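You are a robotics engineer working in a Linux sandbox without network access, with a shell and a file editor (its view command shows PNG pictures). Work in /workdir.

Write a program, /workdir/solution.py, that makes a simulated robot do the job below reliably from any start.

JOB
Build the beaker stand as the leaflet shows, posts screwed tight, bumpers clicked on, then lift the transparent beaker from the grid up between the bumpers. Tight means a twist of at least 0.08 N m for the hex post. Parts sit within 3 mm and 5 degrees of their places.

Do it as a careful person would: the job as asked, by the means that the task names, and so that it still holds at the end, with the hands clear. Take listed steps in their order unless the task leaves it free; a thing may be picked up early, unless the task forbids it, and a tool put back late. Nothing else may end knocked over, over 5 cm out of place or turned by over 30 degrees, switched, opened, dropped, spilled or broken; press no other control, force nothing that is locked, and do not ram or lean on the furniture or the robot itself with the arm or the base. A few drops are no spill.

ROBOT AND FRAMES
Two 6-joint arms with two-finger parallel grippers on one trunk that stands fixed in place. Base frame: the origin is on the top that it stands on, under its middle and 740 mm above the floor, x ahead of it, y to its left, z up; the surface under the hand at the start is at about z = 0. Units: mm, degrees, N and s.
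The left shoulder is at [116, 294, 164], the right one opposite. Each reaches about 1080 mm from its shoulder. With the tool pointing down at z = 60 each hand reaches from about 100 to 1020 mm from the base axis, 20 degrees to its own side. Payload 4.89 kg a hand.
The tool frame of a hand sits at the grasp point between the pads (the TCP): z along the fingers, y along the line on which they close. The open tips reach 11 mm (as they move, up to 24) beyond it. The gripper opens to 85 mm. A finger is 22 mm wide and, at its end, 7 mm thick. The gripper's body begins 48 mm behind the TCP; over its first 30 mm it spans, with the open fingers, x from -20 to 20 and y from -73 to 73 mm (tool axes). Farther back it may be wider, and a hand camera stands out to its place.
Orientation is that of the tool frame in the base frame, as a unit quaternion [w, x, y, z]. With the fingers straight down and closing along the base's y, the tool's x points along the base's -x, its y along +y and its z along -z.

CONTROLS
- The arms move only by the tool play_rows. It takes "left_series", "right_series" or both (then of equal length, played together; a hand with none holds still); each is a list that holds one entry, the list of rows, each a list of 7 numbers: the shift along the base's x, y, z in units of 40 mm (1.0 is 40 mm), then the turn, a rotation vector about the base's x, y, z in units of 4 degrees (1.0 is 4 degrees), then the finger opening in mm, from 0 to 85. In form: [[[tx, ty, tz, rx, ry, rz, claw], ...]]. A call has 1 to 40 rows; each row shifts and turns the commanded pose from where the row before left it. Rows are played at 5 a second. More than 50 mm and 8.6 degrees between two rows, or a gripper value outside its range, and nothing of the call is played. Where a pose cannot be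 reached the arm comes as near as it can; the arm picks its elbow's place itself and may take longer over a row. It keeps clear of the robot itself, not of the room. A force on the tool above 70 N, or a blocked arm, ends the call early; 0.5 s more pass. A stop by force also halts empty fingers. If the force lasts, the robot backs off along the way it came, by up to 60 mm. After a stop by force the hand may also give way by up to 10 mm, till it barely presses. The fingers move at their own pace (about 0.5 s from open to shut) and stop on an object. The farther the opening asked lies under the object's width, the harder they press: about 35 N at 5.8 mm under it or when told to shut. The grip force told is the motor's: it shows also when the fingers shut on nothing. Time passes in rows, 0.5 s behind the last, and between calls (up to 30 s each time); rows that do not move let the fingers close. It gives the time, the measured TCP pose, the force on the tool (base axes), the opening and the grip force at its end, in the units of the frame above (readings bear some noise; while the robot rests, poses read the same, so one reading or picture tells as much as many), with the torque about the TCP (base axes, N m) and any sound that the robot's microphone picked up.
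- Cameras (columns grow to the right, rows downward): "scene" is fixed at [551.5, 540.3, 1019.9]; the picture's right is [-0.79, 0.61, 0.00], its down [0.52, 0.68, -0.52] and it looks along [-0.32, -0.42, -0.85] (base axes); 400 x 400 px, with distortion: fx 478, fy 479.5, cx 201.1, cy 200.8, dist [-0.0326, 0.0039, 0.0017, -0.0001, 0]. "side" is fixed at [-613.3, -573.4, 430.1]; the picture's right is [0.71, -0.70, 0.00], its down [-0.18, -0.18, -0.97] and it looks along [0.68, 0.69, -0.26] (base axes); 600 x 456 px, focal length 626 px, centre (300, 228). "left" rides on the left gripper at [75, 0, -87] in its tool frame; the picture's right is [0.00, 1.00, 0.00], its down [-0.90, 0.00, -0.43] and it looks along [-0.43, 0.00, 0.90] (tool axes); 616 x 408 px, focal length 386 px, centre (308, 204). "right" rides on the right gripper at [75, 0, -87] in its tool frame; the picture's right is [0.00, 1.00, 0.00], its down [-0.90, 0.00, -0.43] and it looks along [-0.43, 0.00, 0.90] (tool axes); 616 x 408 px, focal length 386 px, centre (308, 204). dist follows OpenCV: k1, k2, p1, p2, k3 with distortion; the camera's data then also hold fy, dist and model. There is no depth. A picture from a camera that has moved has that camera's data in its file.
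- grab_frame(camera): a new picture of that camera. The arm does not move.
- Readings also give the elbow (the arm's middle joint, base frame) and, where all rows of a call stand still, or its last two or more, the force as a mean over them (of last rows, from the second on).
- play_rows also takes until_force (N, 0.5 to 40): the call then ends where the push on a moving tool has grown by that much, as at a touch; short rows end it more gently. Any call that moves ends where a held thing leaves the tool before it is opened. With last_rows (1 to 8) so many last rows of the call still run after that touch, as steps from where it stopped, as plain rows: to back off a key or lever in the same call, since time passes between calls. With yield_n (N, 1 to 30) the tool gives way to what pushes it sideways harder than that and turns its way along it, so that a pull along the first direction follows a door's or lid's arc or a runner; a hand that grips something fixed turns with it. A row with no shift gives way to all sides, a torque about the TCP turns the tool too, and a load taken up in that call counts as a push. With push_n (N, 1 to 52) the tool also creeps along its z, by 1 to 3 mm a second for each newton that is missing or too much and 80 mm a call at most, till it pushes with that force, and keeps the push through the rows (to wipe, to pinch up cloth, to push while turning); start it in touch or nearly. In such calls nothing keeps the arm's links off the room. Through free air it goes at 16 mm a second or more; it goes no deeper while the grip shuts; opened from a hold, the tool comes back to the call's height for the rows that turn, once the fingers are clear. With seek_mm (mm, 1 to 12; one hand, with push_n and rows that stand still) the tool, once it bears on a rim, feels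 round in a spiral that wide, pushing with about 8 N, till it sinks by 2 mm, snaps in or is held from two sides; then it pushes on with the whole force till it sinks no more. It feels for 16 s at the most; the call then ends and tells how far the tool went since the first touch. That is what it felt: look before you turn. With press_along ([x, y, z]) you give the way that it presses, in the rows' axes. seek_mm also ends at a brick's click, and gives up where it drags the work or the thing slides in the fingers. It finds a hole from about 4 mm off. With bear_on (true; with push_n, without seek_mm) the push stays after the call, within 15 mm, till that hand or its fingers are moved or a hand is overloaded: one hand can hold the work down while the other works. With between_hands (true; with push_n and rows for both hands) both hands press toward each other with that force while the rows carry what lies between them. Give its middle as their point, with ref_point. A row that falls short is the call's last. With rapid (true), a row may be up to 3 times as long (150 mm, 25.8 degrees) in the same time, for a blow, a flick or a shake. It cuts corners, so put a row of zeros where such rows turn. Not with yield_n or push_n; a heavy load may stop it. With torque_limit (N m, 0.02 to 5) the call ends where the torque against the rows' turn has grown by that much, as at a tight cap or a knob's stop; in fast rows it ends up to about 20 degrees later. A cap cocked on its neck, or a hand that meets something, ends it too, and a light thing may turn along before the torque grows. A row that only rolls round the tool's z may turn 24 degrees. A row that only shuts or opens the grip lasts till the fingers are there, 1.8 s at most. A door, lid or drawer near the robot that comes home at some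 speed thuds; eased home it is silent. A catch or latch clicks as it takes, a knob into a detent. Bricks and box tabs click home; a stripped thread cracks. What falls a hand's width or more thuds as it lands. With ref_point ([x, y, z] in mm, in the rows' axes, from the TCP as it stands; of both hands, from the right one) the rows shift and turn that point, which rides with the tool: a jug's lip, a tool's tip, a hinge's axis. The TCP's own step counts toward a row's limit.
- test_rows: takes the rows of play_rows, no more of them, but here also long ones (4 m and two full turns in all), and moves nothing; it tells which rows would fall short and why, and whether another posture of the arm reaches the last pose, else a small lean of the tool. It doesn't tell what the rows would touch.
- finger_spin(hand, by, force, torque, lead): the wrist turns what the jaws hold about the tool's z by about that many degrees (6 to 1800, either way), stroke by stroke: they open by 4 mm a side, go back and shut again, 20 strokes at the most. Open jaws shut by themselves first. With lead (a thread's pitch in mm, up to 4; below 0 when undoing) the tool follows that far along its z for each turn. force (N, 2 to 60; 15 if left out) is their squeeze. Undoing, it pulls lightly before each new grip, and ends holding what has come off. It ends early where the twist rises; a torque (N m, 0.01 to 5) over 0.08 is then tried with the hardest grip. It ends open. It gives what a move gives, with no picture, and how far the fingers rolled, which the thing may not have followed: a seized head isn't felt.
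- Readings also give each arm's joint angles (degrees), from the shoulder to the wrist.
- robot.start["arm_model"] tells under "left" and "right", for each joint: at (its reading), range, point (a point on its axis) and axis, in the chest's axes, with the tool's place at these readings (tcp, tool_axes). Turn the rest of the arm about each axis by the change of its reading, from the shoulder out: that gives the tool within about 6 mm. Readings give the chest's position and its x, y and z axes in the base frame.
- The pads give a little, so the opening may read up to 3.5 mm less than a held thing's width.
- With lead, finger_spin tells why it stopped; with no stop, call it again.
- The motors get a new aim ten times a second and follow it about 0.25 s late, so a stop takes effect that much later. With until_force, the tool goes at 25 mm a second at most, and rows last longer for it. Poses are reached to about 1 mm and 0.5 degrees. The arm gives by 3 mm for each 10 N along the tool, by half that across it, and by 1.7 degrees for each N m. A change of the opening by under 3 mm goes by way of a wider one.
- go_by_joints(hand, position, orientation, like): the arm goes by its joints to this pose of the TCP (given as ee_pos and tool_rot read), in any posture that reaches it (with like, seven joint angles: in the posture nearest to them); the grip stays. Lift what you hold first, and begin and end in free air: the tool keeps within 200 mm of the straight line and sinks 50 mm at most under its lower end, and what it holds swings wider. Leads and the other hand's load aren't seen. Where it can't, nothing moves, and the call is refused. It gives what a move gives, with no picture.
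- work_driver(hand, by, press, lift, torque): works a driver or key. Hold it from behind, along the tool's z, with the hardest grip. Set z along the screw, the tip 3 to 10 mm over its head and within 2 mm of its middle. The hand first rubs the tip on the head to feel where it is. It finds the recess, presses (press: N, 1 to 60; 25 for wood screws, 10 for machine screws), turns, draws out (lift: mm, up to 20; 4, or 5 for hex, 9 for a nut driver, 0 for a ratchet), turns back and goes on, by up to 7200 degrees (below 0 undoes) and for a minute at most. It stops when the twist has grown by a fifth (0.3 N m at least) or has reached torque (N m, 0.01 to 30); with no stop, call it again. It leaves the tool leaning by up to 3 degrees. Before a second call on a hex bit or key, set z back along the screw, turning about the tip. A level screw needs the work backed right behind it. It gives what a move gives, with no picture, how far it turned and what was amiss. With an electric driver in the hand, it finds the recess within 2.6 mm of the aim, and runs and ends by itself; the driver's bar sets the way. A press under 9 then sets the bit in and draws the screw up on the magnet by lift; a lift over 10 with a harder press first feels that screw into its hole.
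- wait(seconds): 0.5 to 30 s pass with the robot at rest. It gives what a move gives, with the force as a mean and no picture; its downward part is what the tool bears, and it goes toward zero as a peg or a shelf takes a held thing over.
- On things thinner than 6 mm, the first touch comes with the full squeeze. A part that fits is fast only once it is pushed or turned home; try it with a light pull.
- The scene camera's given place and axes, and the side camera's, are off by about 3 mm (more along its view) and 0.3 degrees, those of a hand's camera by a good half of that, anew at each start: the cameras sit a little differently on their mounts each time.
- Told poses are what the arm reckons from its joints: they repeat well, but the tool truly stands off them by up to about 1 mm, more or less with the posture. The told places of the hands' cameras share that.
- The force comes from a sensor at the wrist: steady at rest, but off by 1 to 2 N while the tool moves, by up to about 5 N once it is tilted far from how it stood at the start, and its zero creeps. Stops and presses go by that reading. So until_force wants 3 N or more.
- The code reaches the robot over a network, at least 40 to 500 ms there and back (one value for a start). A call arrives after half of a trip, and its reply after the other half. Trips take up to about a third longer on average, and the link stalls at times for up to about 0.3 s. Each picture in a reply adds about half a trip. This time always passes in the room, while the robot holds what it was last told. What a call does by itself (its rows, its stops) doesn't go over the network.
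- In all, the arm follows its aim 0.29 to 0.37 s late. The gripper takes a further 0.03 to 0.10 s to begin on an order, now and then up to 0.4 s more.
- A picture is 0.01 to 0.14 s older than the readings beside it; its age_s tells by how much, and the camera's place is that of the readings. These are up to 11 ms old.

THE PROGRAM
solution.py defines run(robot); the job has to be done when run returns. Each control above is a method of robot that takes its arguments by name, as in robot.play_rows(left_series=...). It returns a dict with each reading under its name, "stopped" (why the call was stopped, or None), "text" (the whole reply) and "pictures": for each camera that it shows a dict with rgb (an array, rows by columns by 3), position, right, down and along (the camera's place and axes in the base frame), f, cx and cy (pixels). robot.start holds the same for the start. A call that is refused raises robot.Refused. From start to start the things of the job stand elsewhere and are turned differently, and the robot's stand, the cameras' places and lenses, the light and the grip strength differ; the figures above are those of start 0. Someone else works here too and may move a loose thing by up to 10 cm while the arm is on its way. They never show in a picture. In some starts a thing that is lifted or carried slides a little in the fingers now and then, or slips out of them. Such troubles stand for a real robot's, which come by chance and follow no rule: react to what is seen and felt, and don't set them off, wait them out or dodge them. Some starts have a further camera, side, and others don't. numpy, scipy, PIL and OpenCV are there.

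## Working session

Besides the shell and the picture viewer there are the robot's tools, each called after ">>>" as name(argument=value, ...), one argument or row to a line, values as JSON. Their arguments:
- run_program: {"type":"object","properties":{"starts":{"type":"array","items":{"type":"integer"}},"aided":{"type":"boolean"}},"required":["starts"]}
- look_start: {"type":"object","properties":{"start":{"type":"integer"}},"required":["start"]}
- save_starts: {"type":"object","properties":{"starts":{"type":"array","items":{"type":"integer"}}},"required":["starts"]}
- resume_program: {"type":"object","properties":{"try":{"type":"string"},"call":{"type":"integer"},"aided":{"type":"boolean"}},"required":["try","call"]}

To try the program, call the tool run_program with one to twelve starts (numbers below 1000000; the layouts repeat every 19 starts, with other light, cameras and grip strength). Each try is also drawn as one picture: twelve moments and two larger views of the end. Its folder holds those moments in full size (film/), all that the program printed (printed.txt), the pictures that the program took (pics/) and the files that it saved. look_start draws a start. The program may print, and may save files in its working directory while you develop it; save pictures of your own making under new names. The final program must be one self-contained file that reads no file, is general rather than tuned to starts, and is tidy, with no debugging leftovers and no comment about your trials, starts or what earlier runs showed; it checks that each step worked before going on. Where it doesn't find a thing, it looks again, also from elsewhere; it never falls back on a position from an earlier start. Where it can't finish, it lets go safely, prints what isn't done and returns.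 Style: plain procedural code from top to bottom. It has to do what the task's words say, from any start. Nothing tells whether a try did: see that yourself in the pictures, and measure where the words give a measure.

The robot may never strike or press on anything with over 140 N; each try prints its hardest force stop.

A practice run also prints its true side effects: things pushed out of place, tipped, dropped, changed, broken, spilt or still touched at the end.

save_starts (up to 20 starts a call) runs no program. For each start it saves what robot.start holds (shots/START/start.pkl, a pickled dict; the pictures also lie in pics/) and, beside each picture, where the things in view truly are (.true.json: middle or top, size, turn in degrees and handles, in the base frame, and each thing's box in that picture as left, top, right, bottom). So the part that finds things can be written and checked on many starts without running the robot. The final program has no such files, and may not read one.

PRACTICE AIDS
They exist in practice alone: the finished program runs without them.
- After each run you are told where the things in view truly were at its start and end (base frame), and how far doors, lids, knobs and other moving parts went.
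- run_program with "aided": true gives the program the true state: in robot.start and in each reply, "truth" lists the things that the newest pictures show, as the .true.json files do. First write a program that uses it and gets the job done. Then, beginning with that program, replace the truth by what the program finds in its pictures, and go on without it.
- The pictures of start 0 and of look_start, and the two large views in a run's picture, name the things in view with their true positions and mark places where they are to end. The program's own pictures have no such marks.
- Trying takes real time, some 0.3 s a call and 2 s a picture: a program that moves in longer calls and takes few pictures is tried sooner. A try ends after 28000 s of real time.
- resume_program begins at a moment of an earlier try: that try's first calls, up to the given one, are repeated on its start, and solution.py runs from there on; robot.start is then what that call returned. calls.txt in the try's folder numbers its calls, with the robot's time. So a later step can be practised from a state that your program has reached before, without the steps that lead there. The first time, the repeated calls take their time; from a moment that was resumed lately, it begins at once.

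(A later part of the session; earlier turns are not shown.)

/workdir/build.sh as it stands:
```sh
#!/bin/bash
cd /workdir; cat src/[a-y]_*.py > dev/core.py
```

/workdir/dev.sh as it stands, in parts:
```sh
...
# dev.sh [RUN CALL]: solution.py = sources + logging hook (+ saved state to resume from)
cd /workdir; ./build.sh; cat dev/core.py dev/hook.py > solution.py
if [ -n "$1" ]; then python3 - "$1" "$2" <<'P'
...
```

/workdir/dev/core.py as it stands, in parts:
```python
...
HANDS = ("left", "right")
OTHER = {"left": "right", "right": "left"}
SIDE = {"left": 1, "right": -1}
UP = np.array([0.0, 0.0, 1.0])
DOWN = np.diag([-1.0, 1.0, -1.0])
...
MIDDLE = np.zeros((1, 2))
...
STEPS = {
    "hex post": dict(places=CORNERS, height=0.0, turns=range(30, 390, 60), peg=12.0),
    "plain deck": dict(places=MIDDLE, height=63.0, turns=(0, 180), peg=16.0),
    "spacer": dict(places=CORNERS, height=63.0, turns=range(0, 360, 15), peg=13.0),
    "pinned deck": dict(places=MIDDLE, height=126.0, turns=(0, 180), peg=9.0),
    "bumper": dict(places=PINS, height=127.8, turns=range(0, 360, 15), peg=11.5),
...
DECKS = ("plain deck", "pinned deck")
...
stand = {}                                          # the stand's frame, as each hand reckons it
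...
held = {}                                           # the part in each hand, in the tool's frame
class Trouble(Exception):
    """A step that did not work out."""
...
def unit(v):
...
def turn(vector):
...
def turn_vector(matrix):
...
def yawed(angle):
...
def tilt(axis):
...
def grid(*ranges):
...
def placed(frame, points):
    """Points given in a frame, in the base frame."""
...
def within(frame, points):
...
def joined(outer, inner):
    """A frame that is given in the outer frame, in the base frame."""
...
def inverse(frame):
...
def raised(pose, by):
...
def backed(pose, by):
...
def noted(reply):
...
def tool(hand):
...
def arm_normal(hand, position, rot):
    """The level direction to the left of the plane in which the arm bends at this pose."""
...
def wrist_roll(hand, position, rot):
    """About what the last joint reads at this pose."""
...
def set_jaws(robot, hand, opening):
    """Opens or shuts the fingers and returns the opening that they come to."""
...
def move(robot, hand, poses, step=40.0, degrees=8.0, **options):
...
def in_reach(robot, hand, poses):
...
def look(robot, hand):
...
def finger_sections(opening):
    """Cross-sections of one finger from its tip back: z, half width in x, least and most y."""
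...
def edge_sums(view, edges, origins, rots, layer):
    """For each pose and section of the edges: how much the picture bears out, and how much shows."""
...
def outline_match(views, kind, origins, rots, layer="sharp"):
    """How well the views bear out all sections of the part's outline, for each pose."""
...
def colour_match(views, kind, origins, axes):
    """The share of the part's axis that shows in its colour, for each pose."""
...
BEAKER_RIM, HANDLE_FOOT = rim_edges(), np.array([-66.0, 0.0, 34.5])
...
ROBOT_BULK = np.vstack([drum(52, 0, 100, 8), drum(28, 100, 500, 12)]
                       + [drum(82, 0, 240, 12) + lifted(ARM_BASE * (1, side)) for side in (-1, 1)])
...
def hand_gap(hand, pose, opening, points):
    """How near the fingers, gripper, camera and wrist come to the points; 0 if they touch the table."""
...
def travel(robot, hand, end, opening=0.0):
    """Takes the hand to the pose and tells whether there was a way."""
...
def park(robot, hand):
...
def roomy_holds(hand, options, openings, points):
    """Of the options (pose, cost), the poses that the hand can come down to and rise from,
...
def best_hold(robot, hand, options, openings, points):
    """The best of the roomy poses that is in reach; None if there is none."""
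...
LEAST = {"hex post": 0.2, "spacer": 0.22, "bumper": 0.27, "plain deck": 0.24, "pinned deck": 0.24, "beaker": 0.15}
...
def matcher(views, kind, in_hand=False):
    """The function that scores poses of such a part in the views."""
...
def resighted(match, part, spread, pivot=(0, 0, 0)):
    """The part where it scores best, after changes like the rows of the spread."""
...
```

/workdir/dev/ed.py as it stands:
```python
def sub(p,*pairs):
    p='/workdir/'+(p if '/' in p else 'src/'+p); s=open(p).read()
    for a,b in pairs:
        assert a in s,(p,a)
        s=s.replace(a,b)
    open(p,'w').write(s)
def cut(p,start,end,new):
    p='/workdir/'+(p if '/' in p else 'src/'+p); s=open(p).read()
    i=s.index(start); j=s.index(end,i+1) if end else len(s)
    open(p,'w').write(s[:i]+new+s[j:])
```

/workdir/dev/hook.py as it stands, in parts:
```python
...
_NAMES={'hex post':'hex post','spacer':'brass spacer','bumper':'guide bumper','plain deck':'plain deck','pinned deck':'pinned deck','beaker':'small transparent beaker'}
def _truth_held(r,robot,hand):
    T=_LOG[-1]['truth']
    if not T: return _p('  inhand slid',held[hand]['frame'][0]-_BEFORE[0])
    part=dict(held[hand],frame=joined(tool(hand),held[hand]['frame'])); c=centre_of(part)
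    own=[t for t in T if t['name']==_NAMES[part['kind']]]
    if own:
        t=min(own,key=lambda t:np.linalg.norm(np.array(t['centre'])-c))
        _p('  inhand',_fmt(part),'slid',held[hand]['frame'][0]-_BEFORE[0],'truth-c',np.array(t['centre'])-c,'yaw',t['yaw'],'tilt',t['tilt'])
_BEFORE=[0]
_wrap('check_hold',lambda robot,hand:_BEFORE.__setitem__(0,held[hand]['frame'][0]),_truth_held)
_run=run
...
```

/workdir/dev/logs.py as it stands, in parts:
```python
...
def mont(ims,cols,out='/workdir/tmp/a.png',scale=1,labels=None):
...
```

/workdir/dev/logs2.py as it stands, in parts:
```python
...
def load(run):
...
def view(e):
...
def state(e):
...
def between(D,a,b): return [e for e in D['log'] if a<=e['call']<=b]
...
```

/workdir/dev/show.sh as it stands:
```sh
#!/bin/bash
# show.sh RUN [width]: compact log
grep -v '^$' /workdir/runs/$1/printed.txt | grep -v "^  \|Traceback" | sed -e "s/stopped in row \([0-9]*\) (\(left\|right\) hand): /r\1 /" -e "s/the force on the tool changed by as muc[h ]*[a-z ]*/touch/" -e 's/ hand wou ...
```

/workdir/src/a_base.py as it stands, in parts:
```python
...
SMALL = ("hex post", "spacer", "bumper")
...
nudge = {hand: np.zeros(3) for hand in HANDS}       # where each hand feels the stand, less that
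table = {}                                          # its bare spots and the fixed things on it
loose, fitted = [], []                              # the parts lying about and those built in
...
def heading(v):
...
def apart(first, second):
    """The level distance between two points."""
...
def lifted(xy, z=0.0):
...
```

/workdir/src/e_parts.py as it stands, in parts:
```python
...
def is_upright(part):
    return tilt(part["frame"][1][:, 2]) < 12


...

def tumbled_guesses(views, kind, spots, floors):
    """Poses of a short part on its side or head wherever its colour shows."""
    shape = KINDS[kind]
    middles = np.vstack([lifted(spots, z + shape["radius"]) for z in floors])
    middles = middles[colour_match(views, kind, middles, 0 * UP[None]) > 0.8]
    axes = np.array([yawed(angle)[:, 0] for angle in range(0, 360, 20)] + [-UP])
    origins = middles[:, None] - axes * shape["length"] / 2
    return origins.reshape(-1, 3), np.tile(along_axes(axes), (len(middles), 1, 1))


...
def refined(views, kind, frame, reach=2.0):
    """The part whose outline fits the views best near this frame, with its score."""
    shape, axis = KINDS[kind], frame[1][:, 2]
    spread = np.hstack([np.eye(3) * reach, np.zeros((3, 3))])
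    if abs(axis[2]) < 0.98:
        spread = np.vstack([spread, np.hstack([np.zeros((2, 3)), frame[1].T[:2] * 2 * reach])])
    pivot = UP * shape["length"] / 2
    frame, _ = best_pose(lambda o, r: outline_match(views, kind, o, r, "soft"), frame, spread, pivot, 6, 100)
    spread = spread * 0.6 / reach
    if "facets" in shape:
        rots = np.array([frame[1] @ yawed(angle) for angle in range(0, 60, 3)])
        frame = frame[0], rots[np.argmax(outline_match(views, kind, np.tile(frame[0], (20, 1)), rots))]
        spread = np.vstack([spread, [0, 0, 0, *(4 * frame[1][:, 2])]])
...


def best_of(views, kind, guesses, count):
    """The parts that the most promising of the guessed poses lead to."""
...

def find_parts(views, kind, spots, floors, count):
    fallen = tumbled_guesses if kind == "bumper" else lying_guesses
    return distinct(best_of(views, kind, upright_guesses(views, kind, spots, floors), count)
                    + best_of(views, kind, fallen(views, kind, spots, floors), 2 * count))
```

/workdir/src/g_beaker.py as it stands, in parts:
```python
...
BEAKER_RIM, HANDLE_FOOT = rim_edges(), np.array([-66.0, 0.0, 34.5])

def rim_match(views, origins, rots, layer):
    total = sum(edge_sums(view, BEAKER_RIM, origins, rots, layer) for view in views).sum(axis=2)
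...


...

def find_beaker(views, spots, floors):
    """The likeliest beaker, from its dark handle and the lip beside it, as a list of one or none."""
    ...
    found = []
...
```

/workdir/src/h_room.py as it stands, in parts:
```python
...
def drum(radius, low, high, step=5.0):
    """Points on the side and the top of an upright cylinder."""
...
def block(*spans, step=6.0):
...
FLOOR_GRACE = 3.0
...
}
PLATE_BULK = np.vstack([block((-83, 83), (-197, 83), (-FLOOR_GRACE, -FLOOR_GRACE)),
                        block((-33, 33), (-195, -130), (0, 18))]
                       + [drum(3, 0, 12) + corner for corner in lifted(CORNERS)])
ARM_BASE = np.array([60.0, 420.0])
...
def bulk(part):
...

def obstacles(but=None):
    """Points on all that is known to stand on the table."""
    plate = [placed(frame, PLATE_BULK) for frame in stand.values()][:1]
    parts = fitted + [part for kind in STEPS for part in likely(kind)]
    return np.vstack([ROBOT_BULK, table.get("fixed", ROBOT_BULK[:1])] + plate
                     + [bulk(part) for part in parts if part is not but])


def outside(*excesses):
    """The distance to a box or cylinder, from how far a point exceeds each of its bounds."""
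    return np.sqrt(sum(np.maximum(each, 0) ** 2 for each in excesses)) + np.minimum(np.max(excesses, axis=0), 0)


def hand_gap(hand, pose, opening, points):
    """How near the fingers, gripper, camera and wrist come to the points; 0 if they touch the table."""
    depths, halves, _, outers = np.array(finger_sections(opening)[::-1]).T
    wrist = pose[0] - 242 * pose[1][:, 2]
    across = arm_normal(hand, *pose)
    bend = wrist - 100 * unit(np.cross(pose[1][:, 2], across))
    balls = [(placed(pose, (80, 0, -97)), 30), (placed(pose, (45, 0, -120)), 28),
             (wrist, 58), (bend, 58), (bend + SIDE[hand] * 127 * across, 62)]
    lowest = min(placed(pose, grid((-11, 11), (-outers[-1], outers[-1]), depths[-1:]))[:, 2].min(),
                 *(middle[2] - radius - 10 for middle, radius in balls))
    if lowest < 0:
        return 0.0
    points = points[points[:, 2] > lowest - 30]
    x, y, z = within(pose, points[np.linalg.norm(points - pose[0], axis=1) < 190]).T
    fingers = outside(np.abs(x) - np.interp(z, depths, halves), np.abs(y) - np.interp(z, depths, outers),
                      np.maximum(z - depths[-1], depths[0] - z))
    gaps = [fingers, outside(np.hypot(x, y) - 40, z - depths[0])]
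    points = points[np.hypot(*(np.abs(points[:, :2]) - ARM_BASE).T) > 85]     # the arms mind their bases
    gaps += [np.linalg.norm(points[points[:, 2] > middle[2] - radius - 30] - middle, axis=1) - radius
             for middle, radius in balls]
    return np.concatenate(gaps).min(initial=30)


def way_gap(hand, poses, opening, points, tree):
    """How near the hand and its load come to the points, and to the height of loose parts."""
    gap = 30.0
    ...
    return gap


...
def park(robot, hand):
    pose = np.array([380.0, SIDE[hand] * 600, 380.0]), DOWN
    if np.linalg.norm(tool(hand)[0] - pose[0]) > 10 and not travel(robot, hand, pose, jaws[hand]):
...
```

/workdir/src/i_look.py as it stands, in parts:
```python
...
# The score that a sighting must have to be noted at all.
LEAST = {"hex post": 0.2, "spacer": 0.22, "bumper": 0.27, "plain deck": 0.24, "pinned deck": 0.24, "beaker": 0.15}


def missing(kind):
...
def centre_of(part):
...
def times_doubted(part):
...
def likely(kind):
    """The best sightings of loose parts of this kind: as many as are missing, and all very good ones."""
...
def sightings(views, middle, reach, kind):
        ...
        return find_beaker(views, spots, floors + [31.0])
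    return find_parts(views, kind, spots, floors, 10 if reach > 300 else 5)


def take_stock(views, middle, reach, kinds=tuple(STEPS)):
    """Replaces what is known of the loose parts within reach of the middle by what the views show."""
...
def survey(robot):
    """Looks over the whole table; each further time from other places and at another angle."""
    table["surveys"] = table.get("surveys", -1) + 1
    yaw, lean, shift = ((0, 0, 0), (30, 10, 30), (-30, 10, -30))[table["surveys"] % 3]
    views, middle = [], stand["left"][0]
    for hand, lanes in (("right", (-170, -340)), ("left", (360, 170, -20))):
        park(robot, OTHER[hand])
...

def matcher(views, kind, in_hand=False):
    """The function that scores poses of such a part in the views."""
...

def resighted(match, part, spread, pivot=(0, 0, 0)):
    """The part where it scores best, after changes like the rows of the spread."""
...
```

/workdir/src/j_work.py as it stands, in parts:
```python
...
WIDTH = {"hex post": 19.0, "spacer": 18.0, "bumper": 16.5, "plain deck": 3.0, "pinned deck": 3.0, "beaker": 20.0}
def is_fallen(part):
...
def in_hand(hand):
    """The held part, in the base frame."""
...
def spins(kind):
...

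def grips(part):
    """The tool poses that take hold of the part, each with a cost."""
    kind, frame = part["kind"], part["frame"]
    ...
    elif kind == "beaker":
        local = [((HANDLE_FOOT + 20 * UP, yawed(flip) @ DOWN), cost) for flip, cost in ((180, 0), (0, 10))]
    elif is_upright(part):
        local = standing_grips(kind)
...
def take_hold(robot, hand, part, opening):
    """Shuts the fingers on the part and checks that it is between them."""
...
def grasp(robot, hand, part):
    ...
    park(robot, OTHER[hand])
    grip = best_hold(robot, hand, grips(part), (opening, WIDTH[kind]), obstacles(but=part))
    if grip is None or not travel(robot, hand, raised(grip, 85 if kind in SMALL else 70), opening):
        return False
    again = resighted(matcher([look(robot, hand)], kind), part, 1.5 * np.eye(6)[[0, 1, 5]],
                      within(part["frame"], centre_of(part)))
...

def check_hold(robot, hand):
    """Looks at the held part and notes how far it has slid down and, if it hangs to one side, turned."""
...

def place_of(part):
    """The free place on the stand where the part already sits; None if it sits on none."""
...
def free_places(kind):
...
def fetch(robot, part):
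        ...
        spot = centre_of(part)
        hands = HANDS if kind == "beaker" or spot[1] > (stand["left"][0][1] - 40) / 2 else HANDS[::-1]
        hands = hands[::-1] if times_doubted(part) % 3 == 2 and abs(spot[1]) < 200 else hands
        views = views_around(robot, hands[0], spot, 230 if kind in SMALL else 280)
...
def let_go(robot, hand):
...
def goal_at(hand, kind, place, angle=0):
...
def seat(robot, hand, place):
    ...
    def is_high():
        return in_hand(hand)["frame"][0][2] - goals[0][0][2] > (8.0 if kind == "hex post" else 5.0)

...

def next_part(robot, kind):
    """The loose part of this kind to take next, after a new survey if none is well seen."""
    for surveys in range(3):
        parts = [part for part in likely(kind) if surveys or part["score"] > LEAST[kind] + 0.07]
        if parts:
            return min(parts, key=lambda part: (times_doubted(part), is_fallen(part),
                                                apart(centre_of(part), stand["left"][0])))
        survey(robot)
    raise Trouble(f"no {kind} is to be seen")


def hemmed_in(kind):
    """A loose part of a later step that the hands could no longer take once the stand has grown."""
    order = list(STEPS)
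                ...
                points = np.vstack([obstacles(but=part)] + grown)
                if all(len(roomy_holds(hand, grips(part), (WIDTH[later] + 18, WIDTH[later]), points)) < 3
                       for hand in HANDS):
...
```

```bash
cd /workdir; python3 - <<'E'
import sys; sys.path.insert(0,'dev')
from ed import *
cut('j_work.py','def check_hold(','def place_of(','''def check_hold(robot, hand, *more_eyes):
    """Looks at the held part and notes how far it has slid down and, if it hangs to one side, turned."""
    pose, part = tool(hand), in_hand(hand)
    (origin, rot), kind = part["frame"], part["kind"]
    match = matcher([look(robot, eye) for eye in (hand, *more_eyes)], kind, in_hand=True)
    lopsided = kind in DECKS or part["sideways"]
    pads, closing = placed(pose, 15 * UP), pose[1][:, 1]
    aside, ahead, rise, angle = grid((-0.5, 0, 0.5), (-1.2, 0, 1.2) if part["sideways"] else (0,),
                                     np.arange(-40, 16, 1.0), range(-24, 25, 2) if lopsided else (0,)).T
    turns = Rotation.from_rotvec(angle[:, None] * closing, degrees=True).as_matrix()
    origins = pads + turns @ (origin - pads) + rise[:, None] * UP + ahead[:, None] * np.cross(closing, UP)
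    rots = turns @ rot
    scores = sum(match(origins + aside[:, None] * closing, rots, layer) for layer in ("soft", "sharp")) / 2
    scores -= np.abs(rise) / 2000 + np.abs(angle) / 300
    guesses = [dict(part, score=0.1)]
    for _ in range(5):
        k = np.argmax(scores)
        guesses.append(dict(part, frame=(origins[k], rots[k]), score=scores[k]))
        scores[(np.abs(rise - rise[k]) < 3) & (np.abs(angle - angle[k]) < 5)] = -1
    if lopsided:
        spread = np.kron(np.eye(2), pose[1].T) * np.array([0.8, 0.4, 0.8, 0.5, 0.8, 0.6])[:, None]
        guesses = [dict(part, score=0.17)] + [resighted(match, each, spread, within(each["frame"], pads))
                                              for each in guesses]
    best = max(guesses, key=lambda each: each["score"] - np.linalg.norm(turn_vector(each["frame"][1] @ rot.T)) / 300)
    held[hand]["frame"] = joined(inverse(pose), best["frame"])


def hand_over(robot, hand):
    """Passes a part that was picked up lying to the other hand, which takes it from its tip."""
    taker, kind = OTHER[hand], held[hand]["kind"]
    axis, own = unit([0, -SIDE[hand], 1]), held[hand]["frame"][1][:, 2]
    rots = [Rotation.align_vectors([axis, (sense, 0, 0)], [own, (0, 1, 0)])[0].as_matrix() for sense in (-1, 1)]
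    meeting = np.array([stand[hand][0][0] + 60, 0, 250])
    if not travel(robot, hand, (meeting, min(rots, key=lambda rot: rot[2, 2]))):
        raise Trouble("the hands find no way to each other")

    def grip_on(part):
        beyond = 34.0 if kind == "bumper" else 54.0
        return max((joined(part["frame"], (beyond * UP, yawed(spin) @ DOWN)) for spin in spins(kind)),
                   key=lambda pose: pose[1][:, 0] @ tool(hand)[1][:, 2])

    opening, grip = WIDTH[kind] + 16, grip_on(in_hand(hand))
    set_jaws(robot, taker, opening)
    move(robot, taker, [raised(backed(grip, 200), 40), backed(grip, 70)])
    check_hold(robot, hand, taker)
    move(robot, taker, [backed(grip_on(in_hand(hand)), 60)], step=10, degrees=4)
    part = resighted(matcher([look(robot, taker)], kind), in_hand(hand), np.eye(6)[:3])
    if part["score"] < LEAST[kind]:
        raise Trouble(f"the {taker} hand does not see the {kind} that it is to take")
    move(robot, taker, [backed(grip_on(part), 55), grip_on(part)], step=4, until_force=5)
    take_hold(robot, taker, part, opening)
    let_go(robot, hand)
    move(robot, hand, [backed(tool(hand), 120)], step=15)
    park(robot, hand)
    return taker


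''')
sub('j_work.py',
 ('''def grips(part):
    """The tool poses that take hold of the part, each with a cost."""''','''def grips(hand, part):
    """The tool poses that take hold of the part, each with a cost."""'''),
 ('''        local = [((HANDLE_FOOT + 20 * UP, yawed(flip) @ DOWN), cost) for flip, cost in ((180, 0), (0, 10))]
''','''        goal = goal_at(hand, kind, MIDDLE[0], STEPS[kind]["turns"][0])
        local = [((HANDLE_FOOT + 20 * UP, yawed(flip) @ DOWN), cost) for flip, cost in ((180, 0), (0, 5))]
        local = [(pose, cost) for pose, cost in local if abs(wrist_roll(hand, *joined(goal, pose))) < 160]
'''),
 ("best_hold(robot, hand, grips(part),","best_hold(robot, hand, grips(hand, part),"),
 ("roomy_holds(hand, grips(part),","roomy_holds(hand, grips(hand, part),"),
 ('''        hands = HANDS if kind == "beaker" or spot[1] > (stand["left"][0][1] - 40) / 2 else HANDS[::-1]
''','''        hands = HANDS if spot[1] > (stand["left"][0][1] - 40) / 2 else HANDS[::-1]
'''),
 ('''> (8.0 if kind == "hex post" else 5.0)''','''> {"hex post": 8, "beaker": 13}.get(kind, 5)'''),
)
sub('e_parts.py',("tilt(part[\"frame\"][1][:, 2]) < 12","tilt(part[\"frame\"][1][:, 2]) < 35"))
E
grep -n "is_upright\|is_fallen" src/*.py; dev/show.sh 017_start13 200 | sed -n 88,100p; python3 tmp/tab.py 0 1 2 3 4 5 6 7 8 9 10 11 12 13 14 15 16 17 18 | grep -i "beaker\|^==\|start" | head -50
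```

```text
src/e_parts.py:9:def is_upright(part):
src/j_work.py:8:def is_fallen(part):
src/j_work.py:9:    return part["kind"] in SMALL and not is_upright(part)
src/j_work.py:50:    elif is_upright(part):
src/j_work.py:365:            return min(parts, key=lambda part: (times_doubted(part), is_fallen(part),
[376]   seated left [315.2  48.2 114.3] lean [ 8.3 -8.2] yaw 45 off [ 0.5 -0.   0.2] False nudge [ 0.6 -0.2  0. ]
[378] FETCH t893 spacer [444.2  87.7  19.3] t71 y-87 s0.40
[390] stock cpu72 spacer [444.2  87.9  19.3] t69 y-88 s0.42
[394]   resighted grasp spacer [444.3  88.3  19.3] t69 y-89 s0.37 moved [0.1 0.4 0. ]
[396]   hold left [442.7 114.9  29.5] lean [-20.3  -0.9] yaw -87 spacer [12.8  0.  19. ] ax [-1.0, -0.0, -0.005] w17.7
[397]   hand_over
[400]   inhand spacer [427.1 -29.1 251.3] t47 y-90 s0.00 slid [ 0.1 -0.  -0.5] truth-c [-0.1  0.1  1.7] yaw 48.0 tilt 46
[403]   resighted hand_over spacer [427.5 -28.  252.7] t47 y-90 s0.39 moved [0.4 1.1 1.4]
[405]   hold right [427.9 -42.5 266.2] lean [46.9  0.1] yaw 90 spacer [-0.   0.  54.4] ax [-0.0, 0.0, -1.0] w17.7
[409]   seat [50.8 50.8]
[413]   inhand spacer [419.3  51.2 158.6] t0 y-135 s0.00 slid [ 0.  0. -0.] truth-c [-1.3 -0.2  0.4] yaw 13.0 tilt 1
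[415]    ['lower'] r [419.4, 51.1, 129.6] F [0.3, 1.8, 0.7] o 17.7 ['r31 the force on the tool changed by as mu']
[415]   seated right [419.4  51.1 129.6] lean [ 0.  -0.1] yaw 45 off [ 0.4  0.  -0.5] False nudge [0. 0. 0.]
== 0 L [554.6, 493.0, 253.0] R [473.2, -36.4, 298.6] chest [-0.0, -0.0, 164.0] [1.0, -0.0002, 0.0] ['scene', 'right', 'left', 'side']
   small transparent beaker (253,-123,72 y35)
== 1 L [533.7, 173.5, 248.4] R [526.6, -193.1, 291.5] chest [0.2, -0.1, 164.0] [1.0, 0.0, 0.0] ['scene', 'right', 'left', 'side']
   small transparent beaker (353,-273,72 y35)
== 2 L [605.4, 269.9, 320.5] R [607.9, -257.6, 297.7] chest [-0.1, 0.1, 163.9] [1.0, -0.0002, 0.0] ['scene', 'right', 'left', 'side']
   small transparent beaker (306,-175,72 y34)
== 3 L [500.2, 338.5, 354.8] R [528.0, -188.4, 347.7] chest [-0.0, -0.4, 164.1] [1.0, 0.0, 0.0] ['scene', 'right', 'left', 'side']
   small transparent beaker (303,-223,72 y35)
== 4 L [586.6, 480.3, 341.8] R [543.5, -138.7, 338.3] chest [-0.1, -0.0, 163.9] [1.0, 0.0, 0.0] ['scene', 'right', 'left', 'side']
   small transparent beaker (360,-69,72 y34)
== 5 L [605.7, 332.8, 300.3] R [540.8, -149.2, 297.6] chest [0.1, -0.1, 163.9] [1.0, -0.0002, 0.0] ['scene', 'right', 'left', 'side']
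   small transparent beaker (353,-123,72 y35)
== 6 L [540.4, 151.1, 283.7] R [589.4, -385.4, 271.4] chest [0.0, -0.1, 164.1] [1.0, -0.0002, 0.0] ['scene', 'right', 'left', 'side']
   small transparent beaker (353,-223,72 y35)
== 7 L [573.6, 256.0, 287.0] R [526.5, -193.9, 352.4] chest [-0.2, 0.1, 164.0] [1.0, -0.0002, 0.0] ['scene', 'right', 'left', 'side']
   small transparent beaker (353,-173,72 y35)
== 8 L [571.4, 219.6, 294.1] R [643.3, -223.9, 273.1] chest [-0.0, -0.0, 163.8] [1.0, -0.0002, 0.0] ['scene', 'right', 'left', 'side']
   small transparent beaker (353,-173,72 y35)
== 9 L [535.3, 168.5, 293.1] R [500.0, -253.7, 269.6] chest [-0.0, 0.0, 164.0] [1.0, -0.0002, 0.0] ['scene', 'right', 'left', 'side']
   small transparent beaker (253,-273,72 y35)
== 10 L [579.7, 352.7, 322.9] R [519.5, -212.5, 269.6] chest [0.0, 0.0, 163.8] [1.0, -0.0002, 0.0] ['scene', 'right', 'left', 'side']
   small transparent beaker (361,-176,72 y34)
== 11 L [530.6, 183.8, 283.1] R [572.6, -241.4, 313.9] chest [0.2, -0.0, 164.0] [1.0, -0.0002, 0.0] ['scene', 'right', 'left', 'side']
   small transparent beaker (353,-173,72 y35)
== 12 L [555.1, 325.3, 329.2] R [607.0, -160.9, 254.7] chest [-0.1, -0.1, 164.0] [1.0, -0.0002, 0.0] ['scene', 'right', 'left', 'side']
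   small transparent beaker (353,-173,72 y35)
== 13 L [562.2, 335.7, 247.3] R [610.5, -108.6, 276.6] chest [-0.0, -0.1, 164.1] [1.0, -0.0002, 0.0] ['scene', 'right', 'left', 'side']
   small transparent beaker (360,-170,72 y33)
== 14 L [660.4, 322.1, 257.0] R [539.5, -153.2, 285.8] chest [0.0, -0.0, 164.0] [1.0, 0.0, 0.0] ['scene', 'right', 'left', 'side']
   small transparent beaker (353,-173,72 y35)
== 15 L [537.6, 160.8, 351.9] R [567.6, -279.7, 265.5] chest [-0.0, 0.1, 164.2] [1.0, -0.0002, 0.0] ['scene', 'right', 'left', 'side']
   small transparent beaker (353,-223,72 y35)
== 16 L [543.7, 139.0, 334.0] R [574.6, -348.3, 303.5] chest [0.1, 0.0, 164.1] [1.0, -0.0002, 0.0] ['scene', 'right', 'left', 'side']
   small transparent beaker (353,-273,72 y35)
== 17 L [526.1, 194.5, 292.7] R [515.3, -221.2, 352.9] chest [-0.1, 0.1, 164.0] [1.0, -0.0002, 0.0] ['scene', 'right', 'left', 'side']
   small transparent beaker (356,-171,72 y37)
== 18 L [590.6, 166.6, 338.4] R [496.1, -261.5, 328.9] chest [0.1, -0.1, 163.9] [1.0, -0.0002, 0.0] ['scene', 'right', 'left', 'side']
   small transparent beaker (359,-226,72 y37)
```

```bash
cd /workdir; ./build.sh; cat dev/core.py > solution.py; cat >> solution.py <<'E'

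def run(robot):
    noted(robot.start)
    for hand in HANDS: park(robot, hand)
    for sx,sy in [(268,50),(268,-100),(318,0),(318,-50),(368,100),(368,0),(368,-50),(368,-100),(268,0),(268,-50),(318,-100)]:
        pick=(np.array([sx,sy-162.5,31.]),yawed(35)); goal=(np.array([sx,sy,139.]),yawed(45))
        out=[]
        for hand in HANDS:
            for flip in (180,0):
                for pitch in (0,-15,15):
                    rot=turn([0,pitch,0])@yawed(flip)@DOWN
                    g=(HANDLE_FOOT+5*UP-15*rot[:,2],rot)
                    r=''
                    for f in (pick,goal):
                        p=joined(f,g)
                        ok=in_reach(robot,hand,[raised(p,90),p]) 
                        r+=('Y' if ok else '-')+('' if hand_gap(hand,p,36,ROBOT_BULK)>3 else 'g')
                        if hand=='right' and flip==180 or abs(wrist_roll(hand,*p))>150: r+='%d'%wrist_roll(hand,*p)
                        if not ok and f is pick: break
                    out.append('%s%d/%d:%s'%(hand[0],flip,pitch,r))
        print((sx,sy),' '.join(out))
E
```

```text
(no output)
```

>>> run_program(
  starts=[9],
)

```text
start 9: the program ran to its end; ended at 50 s after 211 calls; force stops 0; side effects: none; picture: runs/018_start9/film.png
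truly, at the start (base frame, mm): brass spacer middle [454.0, 185.0, 35.0], turned 140.0 degrees; brass spacer middle [58.0, -67.0, 35.0], turned -78.0 degrees; brass spacer middle [404.0, -26.0, 35.0], turned 103.0 degrees; brass spacer middle [411.0, 96.0, 35.0], turned 172.0 degrees; plain deck middle [199.0, 212.0, 24.0], turned -17.0 degrees; pinned deck middle [343.0, -453.0, 20.0], turned 89.0 degrees; small transparent beaker middle [253.0, -273.0, 72.0], turned 35.0 degrees; hex post middle [186.0, 45.0, 44.0], turned -90.0 degrees; hex post middle [235.0, 75.0, 44.0], turned 107.0 degrees; hex post middle [296.0, 45.0, 44.0], turned -90.0 degrees; hex post middle [366.0, 89.0, 44.0], turned 48.0 degrees; guide bumper middle [160.0, -43.0, 11.0], turned -99.0 degrees; guide bumper middle [135.0, -110.0, 11.0], turned 171.0 degrees; guide bumper middle [154.0, -185.0, 11.0], turned -102.0 degrees; guide bumper middle [99.0, -220.0, 11.0], turned -90.0 degrees; leaflet middle [550.0, -91.0, 133.0], turned -94.0 degrees
truly, at the end (base frame, mm): brass spacer middle [454.0, 185.0, 35.0], turned 140.0 degrees; brass spacer middle [58.0, -67.0, 35.0], turned -78.0 degrees; brass spacer middle [404.0, -26.0, 35.0], turned 103.0 degrees; brass spacer middle [411.0, 96.0, 35.0], turned 172.0 degrees; plain deck middle [199.0, 212.0, 24.0], turned -17.0 degrees; pinned deck middle [343.0, -453.0, 20.0], turned 89.0 degrees; small transparent beaker middle [264.0, -281.0, 72.0], turned 64.0 degrees; hex post middle [186.0, 45.0, 44.0], turned -90.0 degrees; hex post middle [235.0, 75.0, 44.0], turned 107.0 degrees; hex post middle [296.0, 45.0, 44.0], turned -90.0 degrees; hex post middle [366.0, 89.0, 44.0], turned 48.0 degrees; guide bumper middle [160.0, -43.0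, 11.0], turned -99.0 degrees; guide bumper middle [135.0, -110.0, 11.0], turned 171.0 degrees; guide bumper middle [154.0, -185.0, 11.0], turned -102.0 degrees; guide bumper middle [99.0, -220.0, 11.0], turned -90.0 degrees; tape measure middle [588.0, -520.0, 33.0], turned -65.0 degrees
(268, 50) l180/0:YY l180/-15:- l180/15:YY l0/0:YY l0/-15:- l0/15:YY r180/0:--178 r180/-15:--178 r180/15:--179 r0/0:YY r0/-15:YY r0/15:YY
(268, -100) l180/0:- l180/-15:- l180/15:- l0/0:- l0/-15:- l0/15:- r180/0:Y142Y170 r180/-15:-103 r180/15:Y153Y172 r0/0:- r0/-15:- r0/15:YY
(318, 0) l180/0:YY l180/-15:- l180/15:YY l0/0:- l0/-15:- l0/15:YY r180/0:Y167-178 r180/-15:Y163-178 r180/15:Y169-178 r0/0:YY r0/-15:YY r0/15:YY
(318, -50) l180/0:- l180/-15:- l180/15:YY l0/0:- l0/-15:- l0/15:- r180/0:Y156Y172 r180/-15:-147 r180/15:Y161Y173 r0/0:YY r0/-15:- r0/15:YY
(368, 100) l180/0:YY l180/-15:YY l180/15:YY l0/0:YY l0/-15:YY l0/15:YY r180/0:-178 r180/-15:-178 r180/15:-178 r0/0:YY r0/-15:YY r0/15:YY
(368, 0) l180/0:YY l180/-15:YY l180/15:YY l0/0:YY l0/-15:- l0/15:YY r180/0:Y163Y173 r180/-15:Y159Y172 r180/15:Y166Y174 r0/0:YY r0/-15:YY r0/15:YY
(368, -50) l180/0:YY l180/-15:- l180/15:YY l0/0:- l0/-15:- l0/15:YY r180/0:Y154Y168 r180/-15:Y147Y166 r180/15:Y159Y170 r0/0:YY r0/-15:YY r0/15:YY
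(368, -100) l180/0:YY l180/-15:- l180/15:YY l0/0:- l0/-15:- l0/15:YY r180/0:Y143Y161 r180/-15:Y132Y158 r180/15:Y151Y165 r0/0:YY r0/-15:YY r0/15:YY
(268, 0) l180/0:- l180/-15:- l180/15:YY l0/0:- l0/-15:- l0/15:- r180/0:Y171--176 r180/-15:-168 r180/15:Y173--177 r0/0:YY r0/-15:- r0/15:YY
(268, -50) l180/0:- l180/-15:- l180/15:- l0/0:- l0/-15:- l0/15:- r180/0:Y159-177 r180/-15:-148 r180/15:Y164-178 r0/0:YY r0/-15:- r0/15:YY
(318, -100) l180/0:- l180/-15:- l180/15:- l0/0:- l0/-15:- l0/15:- r180/0:Y142Y165 r180/-15:-126 r180/15:Y152Y168 r0/0:YY r0/-15:- r0/15:YY
```

```bash
cd /workdir; ls runs/018_start9 runs/018_start9/film; head -8 runs/018_start9/calls.txt | cut -c1-200
```

```text
runs/018_start9:
calls.txt
film
film.png
pics
printed.txt
solution.py

runs/018_start9/film:
00_0s.png
01_9s.png
02_14s.png
03_19s.png
04_24s.png
05_30s.png
06_30s.png
07_35s.png
08_40s.png
09_45s.png
10_50s.png
11_50s.png
1 0.1 s test_rows
2 4.7 s play_rows
3 4.9 s test_rows
4 9.1 s play_rows
5 9.3 s test_rows
6 9.5 s test_rows
7 9.7 s test_rows
8 9.9 s test_rows
```

View /workdir/runs/018_start9/film.png

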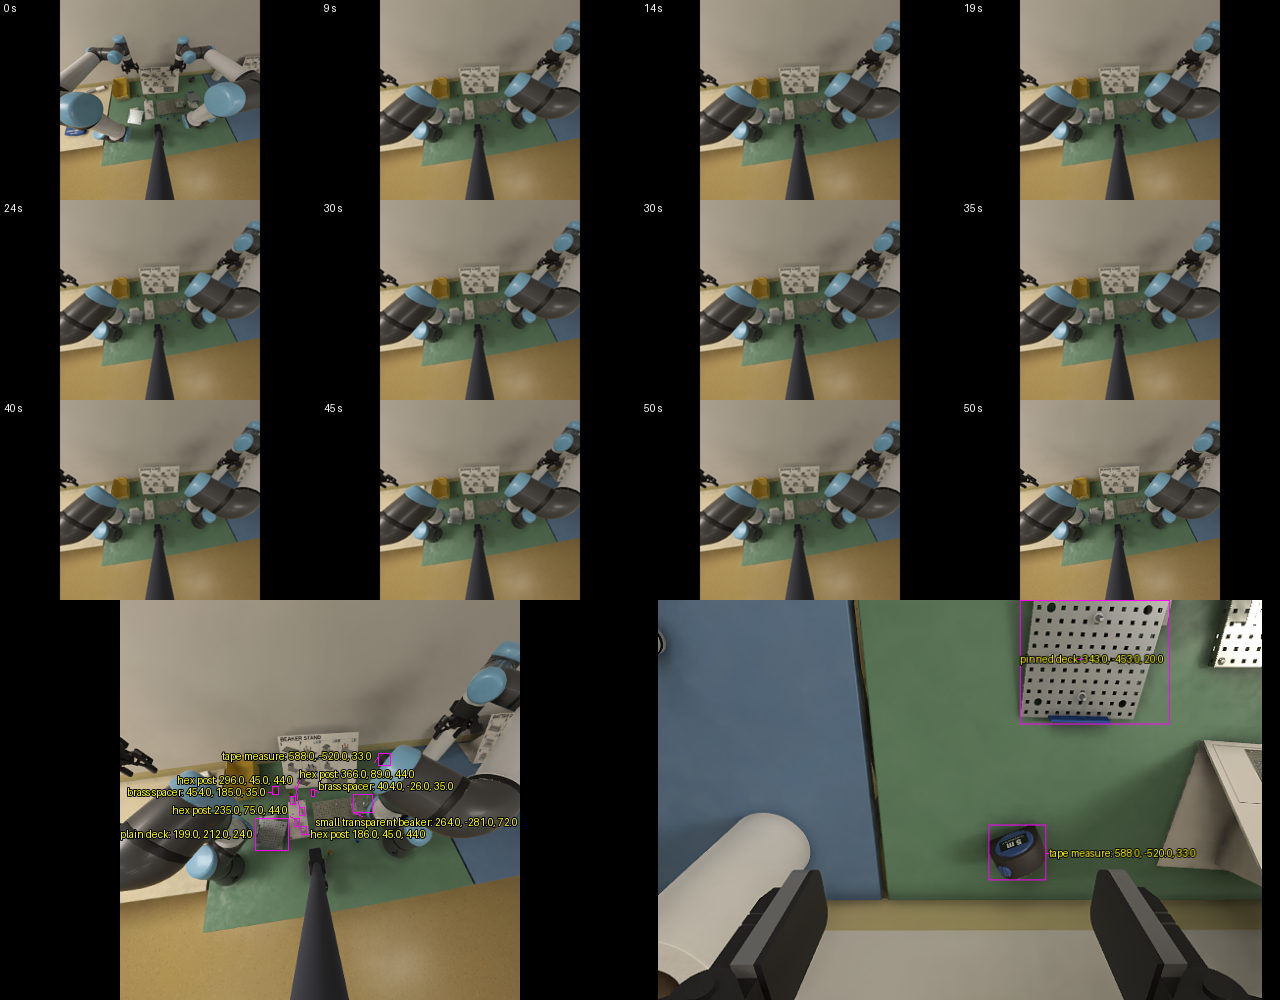

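```bash
cd /workdir
python3 - <<'E'
import sys; sys.path.insert(0,'dev')
from ed import *
cut('h_room.py','def obstacles(','def outside(','''def obstacles(but=None):
    """Points on all that is known to stand on the table, and where the beaker is due until it is seen."""
    plate = [placed(frame, PLATE_BULK) for frame in stand.values()][:1]
    if plate and "fixed" not in table:
        plate.append(placed(stand["left"], drum(76, 0, 100) + RISER))
    parts = fitted + [part for kind in STEPS for part in likely(kind)]
    return np.vstack([ROBOT_BULK, table.get("fixed", ROBOT_BULK[:1])] + plate
                     + [bulk(part) for part in parts if part is not but])


''')
sub('h_room.py',
("""PLATE_BULK = np.vstack([block((-83, 83), (-197, 83), (-FLOOR_GRACE, -FLOOR_GRACE)),
                        block((-33, 33), (-195, -130), (0, 18))]""","""RISER = np.array([0.0, -162.5, 0.0])
PLATE_BULK = np.vstack([block((-83, 83), (-197, 83), (-FLOOR_GRACE, -FLOOR_GRACE)),
                        block((-33, 33), (-33, 33), (0, 18)) + RISER]"""),
("np.array([380.0, SIDE[hand] * 600, 380.0])","np.array([480.0, SIDE[hand] * 500, 380.0])"))
cut('h_room.py','def hand_gap(','def way_gap(','''def hand_gap(hand, pose, opening, points):
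    """How near the fingers, gripper, camera, wrist and shoulder come to the points; 0 if they touch the table."""
    depths, halves, _, outers = np.array(finger_sections(opening)[::-1]).T
    wrist = pose[0] - 242 * pose[1][:, 2]
    across = SIDE[hand] * arm_normal(hand, *pose)
    bend = wrist - 100 * SIDE[hand] * unit(np.cross(pose[1][:, 2], across))
    balls = [(placed(pose, (80, 0, -97)), 30), (placed(pose, (45, 0, -120)), 28),
             (wrist, 58), (bend, 58), (bend + 127 * across, 62),
             (lifted(ARM_BASE * (1, SIDE[hand]), 164) - 180 * across, 64)]
    lowest = min(placed(pose, grid((-11, 11), (-outers[-1], outers[-1]), depths[-1:]))[:, 2].min(),
                 *(middle[2] - radius - 10 for middle, radius in balls))
    if lowest < 0:
        return 0.0
    points = points[points[:, 2] > lowest - 30]
    x, y, z = within(pose, points[np.linalg.norm(points - pose[0], axis=1) < 190]).T
    fingers = outside(np.abs(x) - np.interp(z, depths, halves), np.abs(y) - np.interp(z, depths, outers),
                      np.maximum(z - depths[-1], depths[0] - z))
    gaps = [fingers, outside(np.hypot(x, y) - 40, z - depths[0])]
    points = points[np.hypot(*(np.abs(points[:, :2]) - ARM_BASE).T) > 85]     # the arms mind their bases
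    gaps += [np.linalg.norm(points[points[:, 2] > middle[2] - radius - 30] - middle, axis=1) - radius
             for middle, radius in balls]
    return np.concatenate(gaps).min(initial=30)


''')
sub('j_work.py',
('''        local = [((HANDLE_FOOT + 20 * UP, yawed(flip) @ DOWN), cost) for flip, cost in ((180, 0), (0, 5))]
        local = [(pose, cost) for pose, cost in local if abs(wrist_roll(hand, *joined(goal, pose))) < 160]
''','''        local = [(backed((HANDLE_FOOT + (-pitch / 4, 0, 5), turn([0, pitch, 0]) @ yawed(flip) @ DOWN), 15), pitch / 2)
                 for flip, pitch in grid((0, 180), (0, 7, 14))]
        local = [(pose, cost) for pose, cost in local if abs(wrist_roll(hand, *joined(goal, pose))) < 155]
'''),
("matcher([look(robot, hand)], kind), part, 1.5","matcher([look(robot, hand)], kind, close=True), part, 1.5"),
("kind, in_hand=True)","kind, close=True)"),
("1.5 * np.eye(6)[[0, 1, 5]],","1.5 * np.eye(6)[[0, 1] if kind == \"beaker\" else [0, 1, 5]],"),
)
cut('j_work.py','def next_part(','def hemmed_in(','''def next_part(robot, kind):
    """The loose part of this kind to take next, after a new survey if none is well seen."""
    parts = [part for part in likely(kind) if part["score"] > LEAST[kind] + 0.07]
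    while not parts and table["surveys"] < MOST_SURVEYS:
        survey(robot)
        parts = likely(kind)
    if not likely(kind):
        raise Trouble(f"no {kind} is to be seen")
    return min(parts or likely(kind), key=lambda part: (times_doubted(part), is_fallen(part),
                                                        apart(centre_of(part), stand["left"][0])))


''')
cut('i_look.py','def matcher(','def resighted(','''def matcher(views, kind, close=False):
    """The function that scores poses of such a part in the views; from close by, a beaker by its handle."""
    if kind in SMALL:
        return lambda origins, rots, layer: outline_match(views, kind, origins, rots, layer)
    match = deck_match if kind in DECKS else handle_match if close else beaker_match
    return lambda origins, rots, layer: match(views, origins, rots, layer)


''')
sub('i_look.py',
('''    table["surveys"] = table.get("surveys", -1) + 1
    yaw, lean, shift = ((0, 0, 0), (30, 10, 30), (-30, 10, -30))[table["surveys"] % 3]
''','''    yaw, lean, shift = ((0, 0, 0), (30, 10, 30), (-30, 10, -30))[table["surveys"] % 3]
    table["surveys"] += 1
'''),
('''"beaker": 0.15}
''','''"beaker": 0.15}
MOST_SURVEYS = 8
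'''),
('''    return find_parts(views, kind, spots, floors, 10 if reach > 300 else 5)
''','''    studs = [goal_at("left", kind, place)[0] for place in free_places(kind)]
    return find_parts(views, kind, spots, floors, [stud for stud in studs if apart(stud, middle) < reach],
                      10 if reach > 300 else 5)
'''))
sub('a_base.py',('table = {}                                          #','table = dict(surveys=0)                             #'))
cut('g_beaker.py','def rim_match(','def find_beaker(','''def handle_match(views, origins, rots, layer):
    return outline_match(views, "handle", origins + rots @ HANDLE_FOOT, rots, layer)


def beaker_match(views, origins, rots, layer):
    rim = sum(edge_sums(view, BEAKER_RIM, origins, rots, layer) for view in views).sum(axis=2)
    return np.sqrt(np.maximum(rim[0] / (rim[1] + 100), 0) * np.maximum(handle_match(views, origins, rots, layer), 0))


''')
sub('e_parts.py',
('''def tumbled_guesses(''','''def askew_guesses(views, kind, studs):
    """Poses of a part that sits askew on one of these studs."""
    rises, angles, ways = grid((2, 6, 10), (7, 14, 21), range(0, 360, 20)).T
    rots = np.array([turn(angle * yawed(way)[:, 0]) for angle, way in zip(angles, ways)])
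    origins = np.reshape([stud + rises[:, None] * UP for stud in studs], (-1, 3))
    rots = np.tile(rots, (len(studs), 1, 1))
    good = colour_match(views, kind, origins, rots[:, :, 2]) > 0.5 if studs else []
    return origins[good], rots[good]


def tumbled_guesses('''),
("if abs(axis[2]) < 0.98:","if abs(axis[2]) < 0.999:"),
('''def find_parts(views, kind, spots, floors, count):''','''def find_parts(views, kind, spots, floors, studs, count):'''),
('''                    + best_of(views, kind, fallen(''','''                    + best_of(views, kind, askew_guesses(views, kind, studs), 2)
                    + best_of(views, kind, fallen('''))
E
./build.sh; cat > tmp/e4.py <<'E'
import sys; sys.path.insert(0,'/workdir/dev')
from logs2 import *
D=load('017_start6'); E=between(D,446,457); V=[view(e) for e in E]; state(E[0])
C.loose[:]=[]
C.take_stock(V,np.array([315.,0,110]),130)
for p in C.loose: print(p['kind'],C.centre_of(p),round(C.tilt(p['frame'][1][:,2])),round(p['score'],2),C.place_of(p))
for run,a,b in [('017_start2',618,629),('017_start13',700,711),('017_start3',682,693)]:
    D=load(run); E=between(D,a,b); V=[view(e) for e in E]; state(E[0]); p=C.likely('beaker')[0]
    C.take_stock(V,C.centre_of(p),130); p=C.likely('beaker')[0]; print(p['frame'][0],C.heading(p['frame'][1][:,0]),p['score'])
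    e=between(D,b+1,b+14)[0]; v=view(e)
    q=C.resighted(C.matcher([v],'beaker',True),p,1.5*np.eye(6)[:2]); print(e['stack'],q['frame'][0]-p['frame'][0],q['score'])
E
python3 tmp/e4.py; python3 dev/evalhold.py 017_start2 017_start13 017_start3 | grep "beaker\|spacer.*tilt 4"
```

```text
bumper [241.3 -57.    9.4] 0 0.59 None
bumper [223.6  -8.5   9.7] 0 0.58 None
spacer [320.9   6.  114.6] 12 0.39 None
[ 320.8 -163.7   31.2] 34.17205879489184 0.2787978289676734
['fetch', 'grasp'] [0.7 0.4 0. ] 0.23617661297560424
[ 374.4 -160.2   30.4] 33.49225465098295 0.27195134492742834
['fetch', 'grasp'] [0.7 0.8 0. ] 0.24083642752957982
[ 317.5 -213.3   30.6] 35.0983639018798 0.28045339506374756
['fetch', 'grasp'] [-1.1 -0.2  0. ] 0.24997846581985575
72 640 beaker err [-0.8  0.2 -0.1] tilt 0.0/0 was [-0.8  0.2 -0.1]  0.0s
713 400 spacer err [-0.  -0.9 -0.8] tilt 45.4/46 was [ 0.1 -0.1 -0.9] 0.50 0.50 0.36 0.50 0.30 0.31 0.1s
713 722 beaker err [-0.3  0.5 -1.4] tilt 0.0/0 was [-0.3  0.5 -0.4]  0.0s
73 712 beaker err [ 0.7  1.6 13.8] tilt 0.0/0 was [0.7 1.6 0.8]  0.0s
```

```bash
cd /workdir; cat > tmp/e5.py <<'E'
import sys; sys.path.insert(0,'/workdir/dev')
from logs2 import *
ims=[]
for run,c in [('017_start2',640),('017_start13',722),('017_start3',712)]:
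    D=load(run); e=between(D,c,c)[0]; v=view(e); state(e); h=e['hand']; T=C.tool(h)
    fr=C.joined(T,(np.array([66,0,54.5]),T[1].T@C.yawed(C.heading(T[1][:,0]))))
    r=np.arange(-30,16,1.); O=fr[0]+r[:,None]*C.UP; R=np.tile(fr[1],(len(r),1,1))
    s=sum(C.handle_match([v],O,R,l) for l in('soft','sharp'))/2
    print(' '.join('%d:%.2f'%(a,b) for a,b in zip(r,s) if b>0.04)); ims.append(v['rgb'][200:,200:416])
mont(ims,3,scale=2)
E
python3 tmp/e5.py
```

```text
-12:0.04 -11:0.05 12:0.05 13:0.06 15:0.04
-12:0.08 -11:0.10 -1:0.08 0:0.06 11:0.06 12:0.08 14:0.06 15:0.05
-12:0.11 -11:0.08 -10:0.04 -8:0.05 -5:0.05 -2:0.06 -1:0.07 8:0.05 12:0.07 13:0.08 14:0.13
```

View /workdir/tmp/a.png

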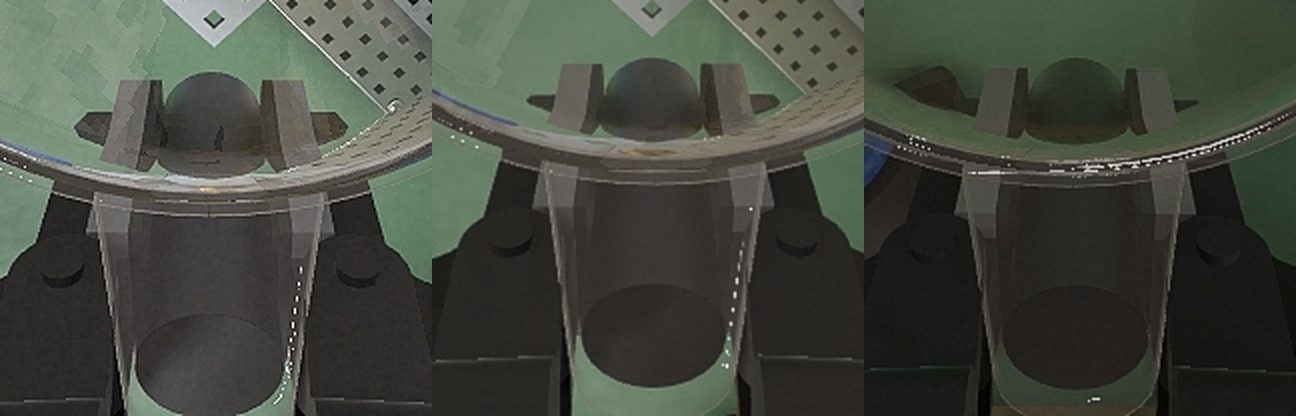

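```bash
cd /workdir; python3 - <<'E'
import sys; sys.path.insert(0,'dev')
from ed import *
sub('j_work.py',
('''    (origin, rot), kind = part["frame"], part["kind"]
    match = matcher([look(robot, eye) for eye in (hand, *more_eyes)], kind, close=True)
''','''    (origin, rot), kind = part["frame"], part["kind"]
    if kind == "beaker":        # it hangs by the top of its handle, and its glass distorts the view
        return
    match = matcher([look(robot, eye) for eye in (hand, *more_eyes)], kind)
'''),
('"beaker": 13}','"beaker": 15}'))
sub('dev/hook.py',("def _truth_held(r,robot,hand):\n","def _truth_held(r,robot,hand,*a):\n    if held[hand]['kind']=='beaker': return\n"),("lambda robot,hand:_BEFORE","lambda robot,hand,*a:_BEFORE"))
E
./dev.sh
```

```text
(no output)
```

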